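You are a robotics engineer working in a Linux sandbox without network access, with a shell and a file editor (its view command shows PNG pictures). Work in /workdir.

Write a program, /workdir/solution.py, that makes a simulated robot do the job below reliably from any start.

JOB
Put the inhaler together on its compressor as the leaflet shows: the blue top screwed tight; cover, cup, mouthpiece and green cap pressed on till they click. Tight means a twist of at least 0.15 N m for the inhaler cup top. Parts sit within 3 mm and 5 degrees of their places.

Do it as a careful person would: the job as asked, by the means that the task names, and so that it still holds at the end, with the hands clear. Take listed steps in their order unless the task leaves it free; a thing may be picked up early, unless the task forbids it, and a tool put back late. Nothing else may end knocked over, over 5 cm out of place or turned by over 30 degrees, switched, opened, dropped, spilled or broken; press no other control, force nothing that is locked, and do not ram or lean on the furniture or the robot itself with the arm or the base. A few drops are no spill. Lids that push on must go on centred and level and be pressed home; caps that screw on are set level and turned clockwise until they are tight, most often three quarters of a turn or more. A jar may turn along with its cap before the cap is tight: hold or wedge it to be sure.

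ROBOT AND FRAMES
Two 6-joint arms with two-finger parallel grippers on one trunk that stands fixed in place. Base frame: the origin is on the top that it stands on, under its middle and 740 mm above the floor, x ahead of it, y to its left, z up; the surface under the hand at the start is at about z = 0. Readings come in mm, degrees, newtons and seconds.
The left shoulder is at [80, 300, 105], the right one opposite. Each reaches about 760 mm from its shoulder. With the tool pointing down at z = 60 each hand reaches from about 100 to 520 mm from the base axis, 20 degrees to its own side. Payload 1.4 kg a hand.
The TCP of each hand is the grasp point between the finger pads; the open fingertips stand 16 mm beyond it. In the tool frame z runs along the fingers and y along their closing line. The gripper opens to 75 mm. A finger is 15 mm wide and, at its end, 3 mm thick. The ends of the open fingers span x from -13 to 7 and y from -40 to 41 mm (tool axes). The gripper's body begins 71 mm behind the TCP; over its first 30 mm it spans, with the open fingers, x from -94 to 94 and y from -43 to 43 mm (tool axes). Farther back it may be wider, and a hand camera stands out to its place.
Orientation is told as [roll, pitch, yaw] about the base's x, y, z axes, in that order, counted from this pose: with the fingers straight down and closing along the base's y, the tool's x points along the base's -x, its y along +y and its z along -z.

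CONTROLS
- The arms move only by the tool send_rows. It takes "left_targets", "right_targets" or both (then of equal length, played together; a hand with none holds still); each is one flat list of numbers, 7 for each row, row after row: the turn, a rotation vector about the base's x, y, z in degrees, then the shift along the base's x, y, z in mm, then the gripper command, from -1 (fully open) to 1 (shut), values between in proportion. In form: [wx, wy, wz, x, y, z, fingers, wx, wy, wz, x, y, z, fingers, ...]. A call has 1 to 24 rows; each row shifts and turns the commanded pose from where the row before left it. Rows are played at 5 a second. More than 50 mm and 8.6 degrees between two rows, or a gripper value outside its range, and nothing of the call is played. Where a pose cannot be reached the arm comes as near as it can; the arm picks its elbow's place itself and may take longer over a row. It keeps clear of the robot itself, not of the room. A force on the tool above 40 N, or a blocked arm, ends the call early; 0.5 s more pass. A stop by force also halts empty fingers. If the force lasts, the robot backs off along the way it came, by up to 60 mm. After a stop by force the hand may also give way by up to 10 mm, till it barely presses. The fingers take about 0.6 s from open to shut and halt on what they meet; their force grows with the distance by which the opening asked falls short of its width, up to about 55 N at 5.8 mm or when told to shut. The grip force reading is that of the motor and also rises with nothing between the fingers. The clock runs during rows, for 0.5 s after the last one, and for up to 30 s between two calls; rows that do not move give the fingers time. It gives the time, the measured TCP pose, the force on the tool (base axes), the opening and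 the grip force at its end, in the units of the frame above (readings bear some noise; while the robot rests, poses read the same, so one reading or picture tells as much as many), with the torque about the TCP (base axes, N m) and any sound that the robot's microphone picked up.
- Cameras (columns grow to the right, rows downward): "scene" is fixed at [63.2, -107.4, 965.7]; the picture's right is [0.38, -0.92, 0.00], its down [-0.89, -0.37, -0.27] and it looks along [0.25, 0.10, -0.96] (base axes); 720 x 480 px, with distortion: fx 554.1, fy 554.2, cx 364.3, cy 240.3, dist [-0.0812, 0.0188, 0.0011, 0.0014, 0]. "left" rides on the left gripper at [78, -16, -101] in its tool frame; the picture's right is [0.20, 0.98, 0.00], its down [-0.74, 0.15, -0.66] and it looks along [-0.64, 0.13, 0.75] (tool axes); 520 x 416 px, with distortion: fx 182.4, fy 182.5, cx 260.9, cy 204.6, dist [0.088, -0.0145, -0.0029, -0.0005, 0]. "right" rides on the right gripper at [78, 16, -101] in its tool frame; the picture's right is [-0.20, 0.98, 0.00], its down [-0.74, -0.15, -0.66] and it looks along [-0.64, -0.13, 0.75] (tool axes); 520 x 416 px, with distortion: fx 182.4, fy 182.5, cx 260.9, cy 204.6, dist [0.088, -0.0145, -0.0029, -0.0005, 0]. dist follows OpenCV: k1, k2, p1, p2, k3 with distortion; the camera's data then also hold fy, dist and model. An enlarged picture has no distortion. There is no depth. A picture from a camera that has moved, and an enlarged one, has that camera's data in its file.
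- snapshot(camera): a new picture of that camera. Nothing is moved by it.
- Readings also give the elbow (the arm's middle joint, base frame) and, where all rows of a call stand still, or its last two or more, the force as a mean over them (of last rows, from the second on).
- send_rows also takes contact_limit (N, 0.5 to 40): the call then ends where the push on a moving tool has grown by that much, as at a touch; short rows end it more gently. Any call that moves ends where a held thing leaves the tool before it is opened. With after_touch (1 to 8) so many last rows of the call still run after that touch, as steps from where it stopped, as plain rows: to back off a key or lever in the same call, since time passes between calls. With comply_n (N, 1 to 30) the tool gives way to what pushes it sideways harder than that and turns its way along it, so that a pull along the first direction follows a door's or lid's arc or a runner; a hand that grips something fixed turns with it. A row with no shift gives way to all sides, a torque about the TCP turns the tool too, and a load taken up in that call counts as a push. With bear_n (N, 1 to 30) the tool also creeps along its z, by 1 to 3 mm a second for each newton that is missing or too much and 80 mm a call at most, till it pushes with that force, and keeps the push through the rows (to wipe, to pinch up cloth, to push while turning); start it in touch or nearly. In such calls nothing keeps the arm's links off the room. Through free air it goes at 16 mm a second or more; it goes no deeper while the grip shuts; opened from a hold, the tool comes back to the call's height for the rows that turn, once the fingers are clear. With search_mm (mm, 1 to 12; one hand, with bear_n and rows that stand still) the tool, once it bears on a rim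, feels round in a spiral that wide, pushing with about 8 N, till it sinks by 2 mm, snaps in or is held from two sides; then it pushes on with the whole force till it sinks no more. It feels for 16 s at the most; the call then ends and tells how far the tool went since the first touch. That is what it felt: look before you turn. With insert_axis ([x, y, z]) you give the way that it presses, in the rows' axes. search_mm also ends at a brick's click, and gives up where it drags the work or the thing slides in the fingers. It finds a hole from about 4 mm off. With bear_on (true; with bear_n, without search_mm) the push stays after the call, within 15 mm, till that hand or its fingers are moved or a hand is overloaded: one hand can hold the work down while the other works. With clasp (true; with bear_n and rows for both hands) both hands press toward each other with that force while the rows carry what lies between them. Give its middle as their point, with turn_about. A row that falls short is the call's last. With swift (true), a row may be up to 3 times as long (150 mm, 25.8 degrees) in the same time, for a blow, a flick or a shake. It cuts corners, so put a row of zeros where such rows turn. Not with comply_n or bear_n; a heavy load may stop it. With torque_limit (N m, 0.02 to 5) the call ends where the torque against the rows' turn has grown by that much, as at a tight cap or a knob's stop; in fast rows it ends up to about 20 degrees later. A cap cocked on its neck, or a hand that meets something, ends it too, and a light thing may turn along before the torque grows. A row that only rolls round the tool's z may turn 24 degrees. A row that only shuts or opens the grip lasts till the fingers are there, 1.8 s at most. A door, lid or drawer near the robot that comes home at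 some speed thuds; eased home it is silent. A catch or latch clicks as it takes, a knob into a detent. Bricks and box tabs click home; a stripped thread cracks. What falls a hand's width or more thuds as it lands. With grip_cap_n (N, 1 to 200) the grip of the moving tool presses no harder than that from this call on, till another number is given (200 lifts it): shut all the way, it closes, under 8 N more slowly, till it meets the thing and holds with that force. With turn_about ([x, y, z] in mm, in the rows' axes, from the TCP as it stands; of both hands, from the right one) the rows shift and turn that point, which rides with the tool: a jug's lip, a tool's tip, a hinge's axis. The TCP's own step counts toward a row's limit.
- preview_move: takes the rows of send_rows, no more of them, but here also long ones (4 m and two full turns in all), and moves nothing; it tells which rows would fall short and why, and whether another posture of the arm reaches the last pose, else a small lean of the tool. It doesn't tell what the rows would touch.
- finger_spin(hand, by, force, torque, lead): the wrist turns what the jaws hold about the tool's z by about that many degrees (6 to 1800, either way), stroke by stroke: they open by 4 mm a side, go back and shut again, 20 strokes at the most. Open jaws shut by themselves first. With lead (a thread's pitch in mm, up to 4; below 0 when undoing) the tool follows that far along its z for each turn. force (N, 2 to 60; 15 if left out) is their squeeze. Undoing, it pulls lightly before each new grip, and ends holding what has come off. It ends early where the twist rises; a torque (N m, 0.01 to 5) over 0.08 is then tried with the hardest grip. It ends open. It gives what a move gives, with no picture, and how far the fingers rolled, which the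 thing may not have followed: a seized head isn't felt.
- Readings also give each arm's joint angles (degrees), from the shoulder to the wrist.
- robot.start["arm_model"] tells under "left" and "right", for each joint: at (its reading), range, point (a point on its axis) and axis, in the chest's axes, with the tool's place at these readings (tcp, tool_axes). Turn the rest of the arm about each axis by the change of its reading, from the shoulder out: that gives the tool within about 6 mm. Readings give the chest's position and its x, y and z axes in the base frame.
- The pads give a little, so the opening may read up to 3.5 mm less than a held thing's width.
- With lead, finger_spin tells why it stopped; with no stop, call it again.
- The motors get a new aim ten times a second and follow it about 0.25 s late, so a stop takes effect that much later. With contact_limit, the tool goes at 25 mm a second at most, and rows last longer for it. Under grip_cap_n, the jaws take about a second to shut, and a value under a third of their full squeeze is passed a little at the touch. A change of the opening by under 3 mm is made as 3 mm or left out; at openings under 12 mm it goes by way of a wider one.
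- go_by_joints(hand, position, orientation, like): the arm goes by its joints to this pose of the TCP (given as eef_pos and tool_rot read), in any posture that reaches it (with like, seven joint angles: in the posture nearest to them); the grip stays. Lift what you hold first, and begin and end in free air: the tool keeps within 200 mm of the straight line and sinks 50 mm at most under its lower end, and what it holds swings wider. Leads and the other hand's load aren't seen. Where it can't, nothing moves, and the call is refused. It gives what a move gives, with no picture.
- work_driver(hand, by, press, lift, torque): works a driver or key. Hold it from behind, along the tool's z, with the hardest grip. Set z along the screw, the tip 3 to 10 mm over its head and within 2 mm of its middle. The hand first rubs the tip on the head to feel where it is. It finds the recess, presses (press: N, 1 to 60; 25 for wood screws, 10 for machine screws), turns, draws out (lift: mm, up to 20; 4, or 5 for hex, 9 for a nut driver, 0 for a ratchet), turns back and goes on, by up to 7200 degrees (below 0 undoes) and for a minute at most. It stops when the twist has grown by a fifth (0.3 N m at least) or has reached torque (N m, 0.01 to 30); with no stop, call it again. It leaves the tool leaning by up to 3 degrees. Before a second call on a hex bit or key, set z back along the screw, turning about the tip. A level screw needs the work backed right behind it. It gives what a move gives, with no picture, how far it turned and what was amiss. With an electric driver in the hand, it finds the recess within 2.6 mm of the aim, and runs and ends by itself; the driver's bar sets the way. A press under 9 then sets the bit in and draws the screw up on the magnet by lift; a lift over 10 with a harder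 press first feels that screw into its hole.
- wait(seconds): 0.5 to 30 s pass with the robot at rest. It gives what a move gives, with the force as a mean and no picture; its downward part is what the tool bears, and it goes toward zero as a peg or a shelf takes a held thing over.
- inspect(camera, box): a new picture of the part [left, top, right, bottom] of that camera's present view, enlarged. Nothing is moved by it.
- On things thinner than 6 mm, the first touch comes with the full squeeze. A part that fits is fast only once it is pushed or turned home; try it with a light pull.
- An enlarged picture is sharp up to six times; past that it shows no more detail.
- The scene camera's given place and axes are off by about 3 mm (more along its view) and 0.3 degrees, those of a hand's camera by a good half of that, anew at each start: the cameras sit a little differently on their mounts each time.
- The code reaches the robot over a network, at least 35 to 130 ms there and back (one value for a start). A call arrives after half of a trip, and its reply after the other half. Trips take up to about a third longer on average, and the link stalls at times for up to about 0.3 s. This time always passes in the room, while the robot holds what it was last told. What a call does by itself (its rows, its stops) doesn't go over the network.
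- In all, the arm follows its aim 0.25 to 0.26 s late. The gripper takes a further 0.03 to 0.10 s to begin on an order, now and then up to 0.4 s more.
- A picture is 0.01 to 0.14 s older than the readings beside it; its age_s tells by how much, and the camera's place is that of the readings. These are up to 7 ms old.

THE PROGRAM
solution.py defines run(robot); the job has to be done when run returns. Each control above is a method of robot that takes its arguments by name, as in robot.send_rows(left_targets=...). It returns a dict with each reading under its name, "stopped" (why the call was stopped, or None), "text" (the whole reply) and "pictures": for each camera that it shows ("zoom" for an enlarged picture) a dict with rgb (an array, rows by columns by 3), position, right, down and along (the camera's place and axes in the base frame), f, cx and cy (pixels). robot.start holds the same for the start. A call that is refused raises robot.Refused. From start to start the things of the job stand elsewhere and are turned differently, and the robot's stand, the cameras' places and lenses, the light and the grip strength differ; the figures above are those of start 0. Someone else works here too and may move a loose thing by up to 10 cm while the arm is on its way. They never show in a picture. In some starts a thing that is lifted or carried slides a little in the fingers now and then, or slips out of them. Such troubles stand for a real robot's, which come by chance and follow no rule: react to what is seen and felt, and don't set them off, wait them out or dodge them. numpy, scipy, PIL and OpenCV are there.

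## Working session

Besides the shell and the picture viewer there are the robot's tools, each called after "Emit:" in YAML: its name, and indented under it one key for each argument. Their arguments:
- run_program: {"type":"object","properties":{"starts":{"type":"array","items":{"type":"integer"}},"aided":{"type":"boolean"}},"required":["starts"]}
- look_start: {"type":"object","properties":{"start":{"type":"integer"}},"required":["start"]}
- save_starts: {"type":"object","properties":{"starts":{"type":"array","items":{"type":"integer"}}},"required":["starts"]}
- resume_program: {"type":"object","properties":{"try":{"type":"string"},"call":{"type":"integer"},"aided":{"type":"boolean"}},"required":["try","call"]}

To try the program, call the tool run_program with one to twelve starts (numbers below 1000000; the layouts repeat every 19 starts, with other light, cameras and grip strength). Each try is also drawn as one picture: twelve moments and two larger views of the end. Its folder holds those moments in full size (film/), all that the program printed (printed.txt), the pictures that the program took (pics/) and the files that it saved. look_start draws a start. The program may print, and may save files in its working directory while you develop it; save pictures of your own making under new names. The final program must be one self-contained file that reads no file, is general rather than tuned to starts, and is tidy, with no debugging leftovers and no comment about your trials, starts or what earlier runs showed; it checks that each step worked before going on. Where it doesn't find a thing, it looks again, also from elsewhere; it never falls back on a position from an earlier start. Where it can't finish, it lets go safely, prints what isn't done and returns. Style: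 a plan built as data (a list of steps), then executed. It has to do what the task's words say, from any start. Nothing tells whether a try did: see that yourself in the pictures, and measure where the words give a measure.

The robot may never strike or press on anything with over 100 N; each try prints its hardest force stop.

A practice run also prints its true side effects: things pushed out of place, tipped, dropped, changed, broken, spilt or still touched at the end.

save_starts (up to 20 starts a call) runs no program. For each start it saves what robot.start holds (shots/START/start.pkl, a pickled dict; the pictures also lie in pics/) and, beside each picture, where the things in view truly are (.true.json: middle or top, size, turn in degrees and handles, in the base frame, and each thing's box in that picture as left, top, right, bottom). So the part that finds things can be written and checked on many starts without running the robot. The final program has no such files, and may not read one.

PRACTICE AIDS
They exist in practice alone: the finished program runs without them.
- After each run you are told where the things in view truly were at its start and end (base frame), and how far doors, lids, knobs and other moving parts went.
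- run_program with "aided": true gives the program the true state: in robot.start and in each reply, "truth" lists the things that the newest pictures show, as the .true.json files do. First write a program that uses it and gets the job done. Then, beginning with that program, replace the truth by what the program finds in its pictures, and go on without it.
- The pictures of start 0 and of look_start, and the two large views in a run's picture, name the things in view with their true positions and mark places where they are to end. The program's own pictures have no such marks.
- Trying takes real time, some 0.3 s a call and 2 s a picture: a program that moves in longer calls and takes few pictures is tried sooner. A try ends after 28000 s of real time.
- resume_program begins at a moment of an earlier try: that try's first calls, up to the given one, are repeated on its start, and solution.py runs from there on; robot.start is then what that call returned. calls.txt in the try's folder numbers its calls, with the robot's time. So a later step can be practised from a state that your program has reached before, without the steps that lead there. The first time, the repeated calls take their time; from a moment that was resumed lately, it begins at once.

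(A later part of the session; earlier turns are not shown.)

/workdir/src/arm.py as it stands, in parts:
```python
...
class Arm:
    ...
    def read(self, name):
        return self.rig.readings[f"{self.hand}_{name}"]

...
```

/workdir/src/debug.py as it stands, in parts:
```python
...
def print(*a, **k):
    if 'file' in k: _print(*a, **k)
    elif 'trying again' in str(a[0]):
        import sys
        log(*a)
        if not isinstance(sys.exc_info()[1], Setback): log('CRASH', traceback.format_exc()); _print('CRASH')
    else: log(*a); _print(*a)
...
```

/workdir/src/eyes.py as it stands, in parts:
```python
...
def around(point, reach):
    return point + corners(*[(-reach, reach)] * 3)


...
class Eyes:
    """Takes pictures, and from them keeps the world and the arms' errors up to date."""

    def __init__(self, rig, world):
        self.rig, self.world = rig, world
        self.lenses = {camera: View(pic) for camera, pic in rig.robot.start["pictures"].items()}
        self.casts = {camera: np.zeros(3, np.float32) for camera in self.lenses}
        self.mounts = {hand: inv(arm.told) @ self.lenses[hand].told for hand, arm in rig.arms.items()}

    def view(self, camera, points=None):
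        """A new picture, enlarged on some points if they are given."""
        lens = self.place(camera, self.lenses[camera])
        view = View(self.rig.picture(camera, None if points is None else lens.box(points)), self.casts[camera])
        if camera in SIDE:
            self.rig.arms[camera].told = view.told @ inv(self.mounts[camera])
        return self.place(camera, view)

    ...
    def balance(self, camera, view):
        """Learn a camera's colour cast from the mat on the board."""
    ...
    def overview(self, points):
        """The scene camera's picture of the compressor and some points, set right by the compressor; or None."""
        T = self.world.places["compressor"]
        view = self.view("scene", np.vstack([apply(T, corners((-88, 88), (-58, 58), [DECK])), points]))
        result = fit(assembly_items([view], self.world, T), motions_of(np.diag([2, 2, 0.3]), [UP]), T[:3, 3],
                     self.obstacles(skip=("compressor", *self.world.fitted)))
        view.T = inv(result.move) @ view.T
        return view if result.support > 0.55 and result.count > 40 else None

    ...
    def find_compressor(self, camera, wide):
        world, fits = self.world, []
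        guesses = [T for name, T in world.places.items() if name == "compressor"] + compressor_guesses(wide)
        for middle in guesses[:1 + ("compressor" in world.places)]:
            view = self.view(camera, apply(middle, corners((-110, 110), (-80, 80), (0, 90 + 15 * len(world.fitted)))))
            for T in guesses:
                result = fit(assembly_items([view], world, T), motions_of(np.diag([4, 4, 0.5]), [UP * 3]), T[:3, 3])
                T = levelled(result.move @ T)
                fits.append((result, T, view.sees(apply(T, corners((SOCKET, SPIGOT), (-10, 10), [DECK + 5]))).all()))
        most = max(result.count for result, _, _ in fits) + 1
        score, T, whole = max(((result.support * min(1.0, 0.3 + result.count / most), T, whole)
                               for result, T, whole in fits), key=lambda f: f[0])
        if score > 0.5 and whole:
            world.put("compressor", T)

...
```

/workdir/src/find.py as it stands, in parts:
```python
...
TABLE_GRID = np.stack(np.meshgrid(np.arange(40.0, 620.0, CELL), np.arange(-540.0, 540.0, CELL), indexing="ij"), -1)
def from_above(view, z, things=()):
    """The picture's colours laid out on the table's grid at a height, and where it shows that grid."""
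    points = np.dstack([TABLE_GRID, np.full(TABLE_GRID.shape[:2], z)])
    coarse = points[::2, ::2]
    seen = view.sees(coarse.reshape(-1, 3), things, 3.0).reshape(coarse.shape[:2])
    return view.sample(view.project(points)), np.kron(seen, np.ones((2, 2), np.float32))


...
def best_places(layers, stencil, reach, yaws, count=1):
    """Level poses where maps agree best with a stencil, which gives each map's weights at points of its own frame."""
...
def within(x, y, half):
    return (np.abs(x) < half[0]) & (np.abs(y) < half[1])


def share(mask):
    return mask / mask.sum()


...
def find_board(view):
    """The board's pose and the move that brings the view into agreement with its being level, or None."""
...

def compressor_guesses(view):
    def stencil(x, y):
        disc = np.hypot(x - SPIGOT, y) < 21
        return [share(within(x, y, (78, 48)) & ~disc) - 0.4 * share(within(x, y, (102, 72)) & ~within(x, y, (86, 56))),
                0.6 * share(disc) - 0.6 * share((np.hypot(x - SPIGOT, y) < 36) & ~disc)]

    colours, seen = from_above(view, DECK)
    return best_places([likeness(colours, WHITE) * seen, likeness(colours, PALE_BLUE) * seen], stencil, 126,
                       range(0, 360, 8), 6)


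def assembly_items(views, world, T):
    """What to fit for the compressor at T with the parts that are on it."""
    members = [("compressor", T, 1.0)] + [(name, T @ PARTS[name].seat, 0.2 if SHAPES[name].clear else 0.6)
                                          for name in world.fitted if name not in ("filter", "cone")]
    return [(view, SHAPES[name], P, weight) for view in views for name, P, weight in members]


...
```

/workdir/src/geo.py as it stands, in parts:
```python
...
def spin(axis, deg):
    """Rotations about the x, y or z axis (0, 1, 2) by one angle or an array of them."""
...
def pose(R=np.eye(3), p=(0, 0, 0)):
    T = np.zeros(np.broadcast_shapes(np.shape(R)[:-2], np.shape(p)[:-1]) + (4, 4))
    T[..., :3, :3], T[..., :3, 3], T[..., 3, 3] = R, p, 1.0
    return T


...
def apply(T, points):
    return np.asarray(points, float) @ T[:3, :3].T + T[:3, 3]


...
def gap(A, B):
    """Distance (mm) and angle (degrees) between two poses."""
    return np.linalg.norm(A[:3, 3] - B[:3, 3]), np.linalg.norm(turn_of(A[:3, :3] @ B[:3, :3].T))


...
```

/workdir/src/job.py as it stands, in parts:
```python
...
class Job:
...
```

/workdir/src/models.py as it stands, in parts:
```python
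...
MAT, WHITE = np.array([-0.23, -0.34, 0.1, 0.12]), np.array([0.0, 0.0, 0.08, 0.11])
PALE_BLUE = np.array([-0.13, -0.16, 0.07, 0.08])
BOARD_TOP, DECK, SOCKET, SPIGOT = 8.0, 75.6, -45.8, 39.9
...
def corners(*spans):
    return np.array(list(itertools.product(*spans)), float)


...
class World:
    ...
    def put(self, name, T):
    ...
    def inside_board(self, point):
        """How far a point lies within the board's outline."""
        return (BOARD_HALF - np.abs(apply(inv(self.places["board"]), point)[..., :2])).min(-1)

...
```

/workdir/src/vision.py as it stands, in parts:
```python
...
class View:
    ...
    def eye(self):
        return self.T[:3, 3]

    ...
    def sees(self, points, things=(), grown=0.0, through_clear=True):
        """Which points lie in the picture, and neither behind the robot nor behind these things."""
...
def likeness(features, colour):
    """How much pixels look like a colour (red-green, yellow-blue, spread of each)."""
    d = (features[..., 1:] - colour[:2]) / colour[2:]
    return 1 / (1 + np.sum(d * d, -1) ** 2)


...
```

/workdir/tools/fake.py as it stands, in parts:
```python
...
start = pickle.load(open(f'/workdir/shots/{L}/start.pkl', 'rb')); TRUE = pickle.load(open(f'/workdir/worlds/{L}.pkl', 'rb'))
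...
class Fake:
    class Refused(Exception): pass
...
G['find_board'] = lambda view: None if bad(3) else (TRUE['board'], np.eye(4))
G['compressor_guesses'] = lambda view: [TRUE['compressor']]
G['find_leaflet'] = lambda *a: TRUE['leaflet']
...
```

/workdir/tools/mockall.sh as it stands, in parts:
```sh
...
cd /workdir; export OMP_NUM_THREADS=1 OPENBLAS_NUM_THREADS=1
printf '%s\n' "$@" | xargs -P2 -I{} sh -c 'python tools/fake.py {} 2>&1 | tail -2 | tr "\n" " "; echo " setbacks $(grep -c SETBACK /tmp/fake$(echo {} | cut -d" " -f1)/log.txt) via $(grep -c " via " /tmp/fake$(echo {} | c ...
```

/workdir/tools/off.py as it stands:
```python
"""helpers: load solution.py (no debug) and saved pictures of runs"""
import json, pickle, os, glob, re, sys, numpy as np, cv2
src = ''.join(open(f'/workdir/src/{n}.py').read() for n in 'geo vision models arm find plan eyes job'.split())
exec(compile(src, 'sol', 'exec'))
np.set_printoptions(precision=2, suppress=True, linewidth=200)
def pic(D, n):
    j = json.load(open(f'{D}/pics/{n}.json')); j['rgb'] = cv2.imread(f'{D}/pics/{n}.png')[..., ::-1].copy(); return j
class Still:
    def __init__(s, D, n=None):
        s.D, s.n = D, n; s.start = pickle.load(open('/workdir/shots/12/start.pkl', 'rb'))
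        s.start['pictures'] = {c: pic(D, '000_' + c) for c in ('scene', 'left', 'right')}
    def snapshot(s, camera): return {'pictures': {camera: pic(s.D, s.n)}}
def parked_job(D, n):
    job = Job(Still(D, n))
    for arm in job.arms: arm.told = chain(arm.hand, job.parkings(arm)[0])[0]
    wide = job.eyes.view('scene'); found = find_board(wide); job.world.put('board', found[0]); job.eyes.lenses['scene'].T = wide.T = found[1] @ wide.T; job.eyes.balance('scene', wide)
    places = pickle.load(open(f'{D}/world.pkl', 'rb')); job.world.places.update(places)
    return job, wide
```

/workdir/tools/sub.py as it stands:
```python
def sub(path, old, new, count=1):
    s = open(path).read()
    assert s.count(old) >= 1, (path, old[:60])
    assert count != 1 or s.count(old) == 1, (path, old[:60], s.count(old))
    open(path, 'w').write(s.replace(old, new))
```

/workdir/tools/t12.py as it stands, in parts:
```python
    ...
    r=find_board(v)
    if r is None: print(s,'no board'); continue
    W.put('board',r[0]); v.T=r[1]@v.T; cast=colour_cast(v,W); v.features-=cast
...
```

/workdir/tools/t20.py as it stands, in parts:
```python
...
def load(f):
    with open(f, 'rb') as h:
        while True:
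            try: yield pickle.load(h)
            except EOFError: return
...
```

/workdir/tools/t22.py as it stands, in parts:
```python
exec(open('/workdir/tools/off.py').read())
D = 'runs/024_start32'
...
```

```bash
cd /workdir && python - <<'EOF'
exec(open('/workdir/tools/sub.py').read())
s = open('src/find.py').read()
a = s.index('def compressor_guesses('); b = s.index('def assembly_items(')
s = s[:a] + '''def compressor_guesses(view, world):
    """Where a white box with a pale blue disc may stand on the board: white at all its heights, and not so around."""
    def stencil(x, y):
        body, disc = within(x, y, (76, 46)), np.hypot(x - SPIGOT, y) < 21
        rim = within(x, y, (104, 74)) & ~within(x, y, (88, 58))
        return [share(body) - 0.7 * share(rim), 0.5 * share(disc) - 0.5 * share((np.hypot(x - SPIGOT, y) < 36) & ~disc),
                share(body)]

    levels = [from_above(view, z) for z in (18.0, 45.0, DECK)]
    white = np.min([likeness(colours, WHITE * (1, 1, 1.3, 1.3)) * seen + 0.35 * (1 - seen) for colours, seen in levels], 0)
    colours, seen = levels[-1]
    on_board = world.inside_board(np.dstack([TABLE_GRID, 0 * seen])) > -30
    return best_places([white, likeness(colours, PALE_BLUE) * seen, on_board], stencil, 130, range(0, 360, 8), 6)


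''' + s[b:]
open('src/find.py', 'w').write(s)
sub('src/eyes.py', 'compressor_guesses(wide)', 'compressor_guesses(wide, world)')
sub('src/eyes.py', 'if score > 0.5 and whole:', 'if score > 0.5 - 0.03 * len(world.fitted) and whole:')
sub('src/eyes.py', 'return view if result.support > 0.55 and result.count > 40 else None', 'return view if result.support > 0.55 - 0.02 * len(self.world.fitted) and result.count > 40 else None')
sub('tools/fake.py', "lambda view: [TRUE['compressor']]", "lambda *a: [TRUE['compressor']]")
sub('tools/off.py', "class Still:\n", "class Still:\n    class Refused(Exception): pass\n")
EOF
cat > tools/t23.py <<'EOF'
exec(open('/workdir/tools/off.py').read())
old = open('/workdir/src_bak_023/find.py').read(); exec(old[old.index('def compressor_guesses('):old.index('def assembly_items(')].replace('compressor_guesses', 'old_guesses'))
def truth(S):
    for c in ('scene', 'left', 'right'):
        j = json.load(open(f'shots/{S}/pics/000_{c}.true.json')); j = j if isinstance(j, list) else j.get('things', j)
        for o in j:
            if 'compr' in o['name']: return pose(spin(2, o['yaw']), (*o['centre'][:2], 0))
class Shot(Still):
    def __init__(s, S): s.start = pickle.load(open(f'shots/{S}/start.pkl', 'rb'))
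    def snapshot(s, camera): return {'pictures': {camera: s.start['pictures'][camera]}}
def rank(G, T):
    g = [gap(A, T) for A in G]; k = next((i for i, (d, a) in enumerate(g) if d < 25 and a < 20), None)
    return '   --     ' if k is None else f'{k} {g[k][0]:3.0f}mm {g[k][1]:2.0f}d'
for S in sys.argv[1:]:
    job = Job(Shot(S)); E = job.eyes; wide = E.view('scene'); found = find_board(wide); T = truth(S)
    if not found: print(S, 'no board', wide.eye); continue
    job.world.put('board', found[0]); E.lenses['scene'].T = wide.T = found[1] @ wide.T; E.balance('scene', wide)
    if T is None: print(S, 'no truth', wide.eye); continue
    vis = wide.sees(apply(T, corners(range(-80, 81, 20), range(-50, 51, 20), [DECK]))).mean()
    print(S, wide.eye.round(), f'vis {vis:.2f}', 'old', rank(old_guesses(wide), T), '| new', rank(compressor_guesses(wide, job.world), T), flush=True)
EOF
head -c 400 shots/58/pics/000_scene.true.json; echo; export OMP_NUM_THREADS=1; (python tools/t23.py $(seq 0 18) $(seq 38 47) > /tmp/a.txt 2>&1 & python tools/t23.py $(seq 48 77) > /tmp/b.txt 2>&1; wait); cat /tmp/a.txt /tmp/b.txt
```

```text
{"time_s": 0.0, "things": [{"name": "inhaler compressor", "centre": [385.0, -127.0, 49.0], "size": [170.0, 110.0, 81.0], "yaw": -164.0, "tilt": 0, "foot_top_z": [8.0, 89.0], "box": [316, 166, 423, 277]}, {"name": "felt air filter", "centre": [301.0, 12.0, 19.0], "size": [19.0, 19.0, 22.0], "yaw": -45.0, "tilt": 0, "foot_top_z": [8.0, 30.0], "box": [306, 289, 318, 303]}, {"name": "mist jet cone", "
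0 [  63. -108.  969.] vis 1.00 old 0   4mm  1d | new 0   4mm  1d
1 [ -27.  -17. 1001.] vis 1.00 old 0   5mm  4d | new 0   4mm  4d
2 [  66. -175. 1008.] vis 1.00 old 0  14mm  4d | new 0  12mm  4d
3 [ -69.  -26. 1000.] vis 1.00 old 0   4mm  2d | new 0   4mm  2d
4 [  9. -59. 987.] vis 1.00 old 0   6mm  2d | new 0   6mm  2d
5 [-43.  14. 989.] vis 1.00 old 0   6mm  1d | new 0   4mm  1d
6 [ 116.   45. 1025.] vis 1.00 old 0   7mm  2d | new 0   7mm  2d
7 [  44.  -60. 1027.] vis 1.00 old 0   6mm  6d | new 0   8mm  2d
8 [   4. -409.  831.] vis 1.00 old 0   4mm  4d | new 0   4mm  4d
9 [  56. -121. 1005.] vis 1.00 old 0  12mm  8d | new 0   7mm  0d
10 [ 108.   60. 1032.] vis 1.00 old 0   4mm  6d | new 0   4mm  2d
11 [  70. -193. 1025.] vis 1.00 old 0  13mm  3d | new 0  13mm  3d
12 [ 116.    8. 1005.] vis 1.00 old 0   7mm  4d | new 0   1mm  4d
13 [  47. -137.  988.] vis 1.00 old 0   6mm  5d | new 0   3mm  3d
14 [138. -54. 998.] vis 1.00 old 0   8mm  1d | new 0   8mm  1d
15 [-148. -136. 1316.] vis 1.00 old 0   8mm  2d | new 0   8mm  2d
16 [ 104.  -84. 1047.] vis 1.00 old 0   1mm  4d | new 0   3mm  4d
17 [  78.  -21. 1001.] vis 1.00 old 0   5mm  4d | new 0   2mm  4d
18 [-54.   7. 938.] vis 1.00 old 0   4mm  2d | new 0   6mm  2d
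38 [-276.  663.  963.] vis 1.00 old 0  12mm  9d | new 0  11mm  9d
39 [  67.    8. 1027.] vis 1.00 old 0   4mm  4d | new 0   8mm  4d
40 [  42. -171. 1000.] vis 1.00 old 0   4mm  4d | new 0   6mm  4d
41 [  39.  -26. 1038.] vis 1.00 old 0   4mm  2d | new 0   2mm  2d
42 [ 14. -26. 990.] vis 1.00 old 0   7mm  2d | new 0   7mm  2d
43 [-91. -31. 971.] vis 1.00 old 0   7mm  9d | new 0   2mm  1d
44 [  87. -114. 1013.] vis 1.00 old 0   6mm  2d | new 0   6mm  2d
45 [   7. -195.  985.] vis 1.00 old 0   8mm  6d | new 0   4mm  2d
46 [-48.   2. 935.] vis 1.00 old 0   7mm  4d | new 0   7mm  4d
47 [  21. -186.  980.] vis 1.00 old 0   6mm  8d | new 0   4mm  0d
48 [ 122.  -39. 1027.] vis 1.00 old 0   9mm  6d | new 0   6mm  2d
49 [  53.  -37. 1043.] vis 1.00 old 0   8mm  3d | new 0   8mm  3d
50 [ 103.   13. 1009.] vis 1.00 old 0  10mm  4d | new 0   5mm  4d
51 [  24. -162.  973.] vis 1.00 old 0   9mm  5d | new 0   5mm  3d
52 [109. -11. 990.] vis 1.00 old 0  11mm  1d | new 0  11mm  1d
53 [-122. -372.  848.] vis 1.00 old 0   5mm  2d | new 0   5mm  2d
54 [  63.  176. 1008.] vis 1.00 old 0   7mm  4d | new 0   7mm  4d
55 [ 121.  -25. 1016.] vis 1.00 old 0   2mm  4d | new 0   7mm  4d
56 [ 69.  96. 975.] vis 1.00 old 0   4mm  2d | new 0   2mm  2d
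57 no board [ 91.1 743.1 431.9]
58 [-51.  64. 987.] vis 1.00 old 0   7mm  4d | new 0   3mm  4d
59 [-354. -676.  951.] vis 1.00 old 1   7mm 12d | new 0   6mm  4d
60 [  69.  167. 1010.] vis 1.00 old 0   3mm  2d | new 0   3mm  2d
61 [-26. -52. 974.] vis 1.00 old 0   8mm  2d | new 0   8mm  2d
62 [  31. -147.  994.] vis 1.00 old 0   8mm  1d | new 0   7mm  1d
63 [  74.    9. 1024.] vis 1.00 old 0   8mm  2d | new 0   8mm  2d
64 [  68. -201.  998.] vis 1.00 old 0   3mm  6d | new 0   3mm  2d
65 [114. 173. 965.] vis 1.00 old 0   7mm  4d | new 0   5mm  4d
66 [  -9. -168.  971.] vis 1.00 old 0   5mm  8d | new 0   1mm  0d
67 [-63. -37. 974.] vis 1.00 old 0   8mm  2d | new 0   7mm  6d
68 [  47. -136. 1025.] vis 1.00 old 0   6mm  3d | new 0   5mm  3d
69 [  67. -123.  984.] vis 1.00 old 0   4mm  4d | new 0   4mm  4d
70 [-75. -45. 958.] vis 1.00 old 0   9mm  5d | new 0   4mm  3d
71 [ 92. -56. 991.] vis 1.00 old 0   5mm  1d | new 0   5mm  1d
72 [  80.  -31. 1028.] vis 1.00 old 0   2mm  2d | new 0   2mm  2d
73 [  83.  114. 1022.] vis 1.00 old 0   8mm  4d | new 0  10mm  4d
74 [ 126.   32. 1020.] vis 1.00 old 0   2mm  4d | new 0   6mm  4d
75 [ 36. -38. 978.] vis 1.00 old 0   7mm  2d | new 0   5mm  2d
76 [ 13. -75. 951.] vis 1.00 old 0   6mm  9d | new 0   3mm  1d
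77 [  24.  105. 1007.] vis 1.00 old 0   5mm  4d | new 0   3mm  4d
```

```bash
cd /workdir && wc -l src/*.py && cat src/job.py
```

```text
   196 src/arm.py
   171 src/debug.py
    18 src/e1.py
    31 src/e2.py
    26 src/e3.py
    23 src/e4.py
    37 src/e5.py
    20 src/e6.py
    34 src/exp_common.py
   252 src/eyes.py
   190 src/find.py
   182 src/geo.py
   397 src/job.py
   210 src/models.py
   320 src/plan.py
     1 src/two.py
   447 src/vision.py
    24 src/x1.py
    44 src/x2.py
    40 src/x3.py
  2663 total


# ---------------------------------------------------------------- the steps

Held = namedtuple("Held", "name grip width seated unseen", defaults=[False])
LOOKOUTS = ((70, 12, (290, 340, 140)), (0, 15, (290, 290, 150)), (-35, 20, (260, 170, 160)),
            (-80, 25, (320, 170, 170)), (-125, 20, (220, 170, 150)))
ASIDES = np.array([(0, 0), (0, 0), (0, 0), (1.8, 0), (-1.8, 0), (0, 1.8), (0, -1.8), (0, 0), (3.5, 0), (-3.5, 0)])
TRIES, TIGHT = 9, 0.25


class Job:
    def __init__(self, robot):
        self.rig, self.world = Rig(robot), World()
        self.eyes, self.arms = Eyes(self.rig, self.world), list(self.rig.arms.values())
        self.clicks, self.asides = 0, None

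    @property
    def clicked(self):
        """Whether the part that is being fitted was heard to click."""
        return self.rig.clicks > self.clicks

    # moving about and searching

    def parkings(self, arm):
        """The posture out of the way that hides least from the scene camera, and one that shows the rest."""
        postures = [np.r_[swivel, PARKED[arm.hand][1:]] for swivel in range(-110, 1, 5)]
        eye = self.eyes.lenses["scene"].eye
        hidden = np.array([robot_screen(arm.hand, q)[0].hides(eye, WORK_AREA) for q in postures])
        best = np.argmin(hidden.mean(1) + [abs(q[0] + 70) / 8000 for q in postures])
        return postures[best], postures[np.argmin((hidden * (0.1 + hidden[best])).sum(1))]

    def travel(self, arm, goal):
        arm.go(route(self.world, arm, goal), pace=1.1 if arm.held else 1.4)
        arm.take_aim()

    def park(self, arm, choice=0):
        goal = self.parkings(arm)[choice]
        if np.abs(arm.q - goal).max() > 5:
            self.travel(arm, goal)

    def get_ready(self):
        for arm in self.arms:
            arm.take_aim()
            arm.go([arm.joints_at(shifted(arm.tool, (-60, 0, 20))), self.parkings(arm)[0]], pace=1.4)

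    def vantages(self):
        """Cameras to look from, each brought into place as it is asked for."""
        for choice in (0, 1):
            for arm in self.arms:
                self.park(arm, choice)
            yield "scene"
        for arm in self.arms:
            s = SIDE[arm.hand]
            for yaw, lean, (x, y, z) in LOOKOUTS:
                q = arm.joints_at(pose(tool_axes(yaw * s, lean), (x, y * s, z)))
                if np.min(clearance(self.world, arm, q[None], arm.width)) > 20:
                    self.travel(arm, q)
                    yield arm.hand
            self.park(arm)

    def search(self, *names):
        def missing():
            return [name for name in names if name not in self.world.places or name in self.world.doubted]

        if missing():
            for camera in self.vantages():
                self.eyes.survey(camera, missing())
                if not missing():
                    return
            raise Setback("not found: " + ", ".join(missing()))

    # handling a part

    def reach_for(self, move, part):
        """Bring the hand before a part, opened so wide that its camera sees it."""
        arm = move.arm
        self.park(self.rig.arms[OTHER[arm.hand]])
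        arm.width = min(75.0, move.width + part.play + GAPE)
        self.travel(arm, arm.joints_at(backed(move.pick, STANDOFF)))

    def grasp(self, name, planner):
        """Shut the fingers on a part in the way that a planner finds best."""
        part, world, missed = PARTS[name], self.world, None
        for _ in range(4):
            self.search(name)
            if missed and gap(missed.start, world.places[name])[0] < 25:
                world.shunned.append(missed.pick)
                missed.arm.doubt = missed.arm.doubt + 4 * DRIFT
            move = planner(world, self.arms, name)
            arm, was = move.arm, move.start
            world.put(name, was)
            self.reach_for(move, part)
            missed = None if self.eyes.check_part(arm, name) else move
            if not missed and np.all(np.less(gap(was, world.righted(name)), (10, 10))):
                break
        else:
            raise Setback(f"the {name} keeps eluding the hand")
        place, seated = world.righted(name), world.on_seat(name)
        pick = place @ inv(was) @ move.pick
        arm.width = move.width + part.play
        arm.go(arm.line(backed(pick, STANDOFF * 0.6), pick), pace=0.6)
        arm.trim(np.zeros(3), pick[:3, 3], 0.8)
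        grip = pose((inv(move.pick) @ was)[:3, :3], apply(inv(arm.tool), place[:3, 3]))
        del world.places[name]
        world.handled[name] += 1
        arm.fingers(0.0, part.squeeze)
        widths = holds_of(name).widths
        arm.held = Held(name, grip, widths[np.argmin(np.abs(widths - 1.2 - arm.read("opening")))], seated)
        arm.check_hold()
        return move

    def take(self, name):
        """Pick a part up in a way that brings it nearer to its seat."""
        move = self.grasp(name, plan_move)
        arm = move.arm
        arm.go(arm.line(shifted(arm.tool, UP * lift_for(self.world, name, move.start))), pace=0.7)
        arm.held = arm.held._replace(seated=False)
        self.eyes.check_grip(arm)
        return move

    def let_go(self, arm):
        """Open the fingers and draw the hand back. A part that is left on its seat is looked at."""
        held, arm.held = arm.held, None
        self.world.put(held.name, arm.tool @ held.grip)
        self.world.doubted.add(held.name)
        arm.fingers(held.width + PARTS[held.name].play)
        arm.go(arm.line(backed(arm.tool, STANDOFF)), pace=0.7)
        if held.seated:
            self.eyes.check_seat(arm, held.name)

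    def set_down(self, move):
        arm, name = move.arm, move.arm.held.name
        self.travel(arm, arm.joints_at(shifted(move.goal @ inv(arm.held.grip), UP * 25)))
        self.eyes.get_bearings(arm)
        self.eyes.check_grip(arm)
        if move.has_slid():
            raise Setback(f"the {name} has slid in the fingers")
        arm.follow(arm.line(shifted(move.goal @ inv(arm.held.grip), -UP * 1.5)), pace=0.4)
        self.let_go(arm)
        self.world.put(name, move.goal)

    def line_up(self, move, goal):
        """Hold the part just over the rim of its seat, where a dip of the shoulder will lead it in."""
        arm, name = move.arm, move.arm.held.name
        part = PARTS[name]
        rim = goal[:3, 3] + UP * (part.sink - 1)
        for _ in range(5):
            self.eyes.sight_seat(arm, name)
            if move.has_slid():
                raise Setback(f"the {name} has slid in the fingers")
            held, origin = arm.tool @ arm.held.grip, arm.held.grip[:3, 3]
            slant = arm.rates(origin)[1] / arm.rates(origin)[1, 2]
            over, askew = held[2, 3] - goal[2, 3], gap(held, goal)[1] > 1.6
            miss = math.dist(held[:3, 3], rim + slant * (held[2, 3] - rim[2]))
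            if miss < 0.6 and over < part.sink + 7.5 and not askew:
                return
            height = part.sink + 4 if miss < 3 and over < part.clear + 9 else part.clear + 6
            wanted = pose(goal[:3, :3], rim + slant * (goal[2, 3] + height - rim[2]))
            if askew or gap(held, wanted)[0] > 3.5:
                arm.go(arm.line(wanted @ inv(arm.held.grip)), pace=0.5)
            arm.trim(origin, wanted[:3, 3], 0.45)
        if miss > 3 or math.hypot(*(apply(arm.tool, origin) - wanted[:3, 3])[:2]) > 1.5:
            raise Setback(f"the {name} can't be lined up")

    def settle(self, arm, goal):
        """Lower a part that is lined up, stirring it where it catches. Gives whether it went in."""
        part, origin = PARTS[arm.held.name], arm.held.grip[:3, 3]

        def height():
            return (apply(arm.tool, origin) - goal[:3, 3])[2]

        bottom = max(part.sink - 10.0, 0.0)
        entered = part.rise + 3 if part.stroke else (part.sink + bottom - 1) / 2
        arm.dip(origin, height() - bottom)
        for sideways in (0.7, 1.4, 2.2):
            if height() > entered:
                arm.stir(origin, sideways, 5.0 * part.clicks)
        if height() > entered:
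            return False
        arm.follow(arm.line(shifted(goal @ inv(arm.held.grip), UP * part.rise * 0.3)), pace=0.3)
        return part.clicks or height() < part.rise + 3

    def lower(self, move):
        """Look at the seat from above, then lower the part onto it. Where it lands on a rim, try a little aside."""
        arm, goal, name = move.arm, move.goal, move.arm.held.name
        part, self.clicks = PARTS[name], self.rig.clicks
        tool, low = goal @ inv(arm.held.grip), part.clear + HOVER
        heights = np.linspace(np.clip(DECK + 55 - camera_height(tool), low, 90), low, 5)
        postures = arm.joints_at(shifted(tool, np.outer(heights, UP)))
        self.travel(arm, postures[np.argmax(np.minimum(joint_room(postures), 3.0))])
        ahead = unit((goal[:3, 3] - apply(arm.tool, self.eyes.mounts[arm.hand][:3, 3])) * (1, 1, 0))
        for _ in range(3):
            tried = shifted(goal, next(self.asides) @ np.array([ahead, np.cross(UP, ahead)]))
            self.line_up(move, tried)
            if self.settle(arm, tried):
                arm.held = arm.held._replace(seated=True)
                return
            arm.follow(arm.line(shifted(tried @ inv(arm.held.grip), UP * (part.sink + 5))), pace=0.5)
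        arm.doubt = arm.doubt + 2 * DRIFT
        raise Setback(f"the {name} doesn't go onto its seat")

    def insert(self, name):
        """Take a part, change the hold on the way if need be, and lower it onto its seat."""
        for _ in range(5):
            move = None if any(arm.held for arm in self.arms) else self.take(name)
            if not move or move.has_slid(3.0, 5.0):
                move = plan_move(self.world, self.arms, name)
            if move.final:
                self.lower(move)
                return move
            self.set_down(move)
        raise Setback(f"no good hold on the {name}")

    def face(self, arm, sweep, within):
        """Turn a held part clockwise on its seat, look, and make up for a small miss. Gives what is left to turn."""
        name = arm.held.name
        for _ in range(0 if PARTS[name].round else 4):
            if abs(sweep) > within:
                way = arm.arc(arm.tool, self.world.seat(name)[:3, 3], sweep)
                arm.follow(way, pace=0.8, lead=lead_for(arm.hand, way[-1], -UP * 3.0), torque_limit=TIGHT)
            self.eyes.check_seat(arm, name)
            sweep = self.world.yaw_left(name, arm.tool @ arm.held.grip)
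            if not within < abs(sweep) < 10:
                break
        return sweep

    def press(self, arm):
        """Push the held part straight down, harder and harder till it clicks."""
        name, origin, clicks = arm.held.name, arm.held.grip[:3, 3], self.rig.clicks
        start = apply(arm.tool, origin)
        arm.follow(arm.line(shifted(arm.tool, -UP * max(start[2] - self.world.seat(name)[2, 3], 1.0))), pace=0.3)
        eased, lead = arm.aim, lead_for(arm.hand, arm.q, -UP, apply(arm.told, origin))
        for force in range(6, 28, 3):
            if self.rig.clicks > clicks or math.hypot(*(apply(arm.tool, origin) - start)[:2]) > 15:
                break
            arm.play(np.linspace(arm.aim, eased + lead * force, 4)[[1, 2, 3, 3]],
                     grip_cap_n=max(PARTS[name].squeeze, 1.5 * force))
            if force in (21, 24) and self.rig.clicks == clicks:
                arm.stir(origin, 2.0, 0.0)
        arm.play(np.linspace(arm.aim, eased, 6)[[1, 2, 3, 4, 5, 5]])
        if not self.clicked:
            raise Setback(f"the {name} doesn't click")

    def stroke(self, arm, first, axis, sweep, pace=1.2, push=0.0):
        """Turn the tool clockwise about an upright axis, till the twist rises at the most. Gives the way it took."""
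        way = arm.arc(first, axis, sweep)
        try:
            arm.follow(way[1:], pace, lead=lead_for(arm.hand, way[-1], -UP * push), torque_limit=TIGHT)
        except Setback:
            arm.follow(arm.line(turned(arm.tool, -UP * 7.0, axis)), pace=0.4)
        return way[:1 + np.argmin(np.linalg.norm(way - arm.q, axis=1))]

    def twist_released(self, arm, axis, width):
        """Open the fingers. The twist that leaves the arm is the one that the part had borne."""
        def twist():
            return (arm.read("ft_torque") + np.cross(arm.tool[:3, 3] - axis, arm.read("contact_force")) / 1000)[2]

        borne = twist()
        arm.play([arm.aim], width)
        arm.play([arm.aim] * 3)
        return borne - twist()

    # the three ways to fit a part; each takes up the work where an earlier attempt left it

    def set_in(self, name):
        if not self.world.is_home(name):
            self.let_go(self.insert(name).arm)

    def press_on(self, name):
        """A part that has to face a certain way is set on loosely, then taken anew from above and turned."""
        part, world = PARTS[name], self.world
        if not (world.stands(name, part.sink - 1.5) or self.clicked and world.on_seat(name)):
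            arm = self.insert(name).arm
            if part.round and not self.clicked:
                self.press(arm)
            self.let_go(arm)
        for _ in range(5):
            if self.clicked and world.is_home(name):
                return
            if self.clicked and not world.stands(name, part.sink):
                world.doubted.add(name)
            down = self.clicked and world.stands(name, SEATED)
            move = self.grasp(name, plan_turn)
            if abs(self.face(move.arm, move.sweep, 1.2)) < 10 and not down:
                self.press(move.arm)
                self.face(move.arm, 0.0, 2.5)
            self.let_go(move.arm)
        if not self.clicked:
            raise Setback(f"the {name} doesn't click")

    def screw_on(self, name):
        """Start the thread, then turn stroke by stroke. The grip slips before anything else can give."""
        part, world = PARTS[name], self.world
        axis = world.seat(name)[:3, 3]
        if not world.stands(name, part.rise + 3):
            move = self.insert(name)
            first = shifted(move.goal @ inv(move.arm.held.grip), UP * part.rise * 0.3)
            self.stroke(move.arm, first, axis, part.stroke, push=2.0)
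            self.let_go(move.arm)
        for squeeze in (20.0, 20.0, 26.0, 32.0):
            move = plan_turn(world, self.arms, name)
            arm, width, rise = move.arm, move.width + part.play, move.start[2, 3] - axis[2]
            lowest = shifted(move.pick, -UP * rise)
            self.reach_for(move, part)
            self.eyes.check_seat(arm, name)
            arm.width = width
            arm.go(arm.line(move.pick), pace=0.7)
            for _ in range(int(rise / PITCH * 360 / move.sweep) + 3):
                arm.fingers(0.0, squeeze)
                rise = max(0.0, rise - PITCH * move.sweep / 360)
                way = self.stroke(arm, shifted(lowest, UP * rise), axis, move.sweep, 1.2 if rise > 1.5 else 0.6)
                twist = self.twist_released(arm, axis, width)
                arm.go(way[::-1], pace=1.5)
                if twist > TIGHT:
                    break
            arm.go(arm.line(backed(arm.tool, STANDOFF)), pace=0.7)
            self.eyes.check_seat(arm, name)
            if twist > TIGHT and world.is_home(name):
                return
        raise Setback(f"the {name} doesn't get tight")

    # checking and trying again

    def recover(self):
        """Get the hands clear after a setback. A part that is on its seat is left there, another stays in the hand."""
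        for arm in self.arms:
            with contextlib.suppress(*MISHAPS):
                if arm.held and arm.held.seated:
                    self.let_go(arm)
                elif arm.held:
                    arm.fingers(0.0, PARTS[arm.held.name].squeeze)
                    arm.check_hold()
            with contextlib.suppress(*MISHAPS):
                if not arm.held:
                    arm.fingers(max(arm.width, arm.read("opening") + 10, 30))
                if np.min(clearance(self.world, arm, arm.q[None], arm.width)) < 25:
                    arm.go(arm.line(shifted(arm.tool, UP * 30) if arm.held else backed(arm.tool, 30)), pace=0.6)

    def carry_out(self, name, action):
        """One step of the plan: do it, check it, and try again after a setback."""
        self.clicks, self.asides, self.world.shunned = self.rig.clicks, itertools.cycle(ASIDES), []
        for attempt in range(TRIES):
            try:
                self.search("compressor", *([] if any(arm.held for arm in self.arms) else [name]))
                action(self, name)
                if not self.world.is_home(name):
                    raise Setback(f"the {name} isn't home")
                self.world.fitted.append(name)
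                self.world.put(name, self.world.seat(name))
                return
            except MISHAPS as mishap:
                print(f"{name}: {mishap}; trying again")
                self.world.shunned += [arm.tool for arm in self.arms]
                self.recover()
                if attempt % 3 == 2:
                    self.put_aside()
        raise Setback(f"the {name} could not be fitted")

    def put_aside(self):
        """Set down what a hand still holds."""
        for arm in self.arms * 3:
            with contextlib.suppress(*MISHAPS):
                if arm.held:
                    self.set_down(plan_drop(self.world, arm))

    def stand_down(self):
        self.put_aside()
        for arm in self.arms:
            with contextlib.suppress(*MISHAPS):
                self.park(arm)


PLAN = [
    ("filter", Job.set_in),
    ("cover", Job.press_on),
    ("cup", Job.press_on),
    ("cone", Job.set_in),
    ("top", Job.screw_on),
    ("mouthpiece", Job.press_on),
    ("cap", Job.press_on),
]


def run(robot):
    job = Job(robot)
    try:
        job.get_ready()
        with contextlib.suppress(*MISHAPS):
            job.search("compressor", *PARTS)
        for name, action in PLAN:
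            job.carry_out(name, action)
    except MISHAPS as mishap:
        print(f"Stopped: {mishap}.")
    job.stand_down()
    left = [name for name, _ in PLAN if name not in job.world.fitted]
    print("Not fitted: " + ", ".join(left) if left else "The inhaler is put together.")
```

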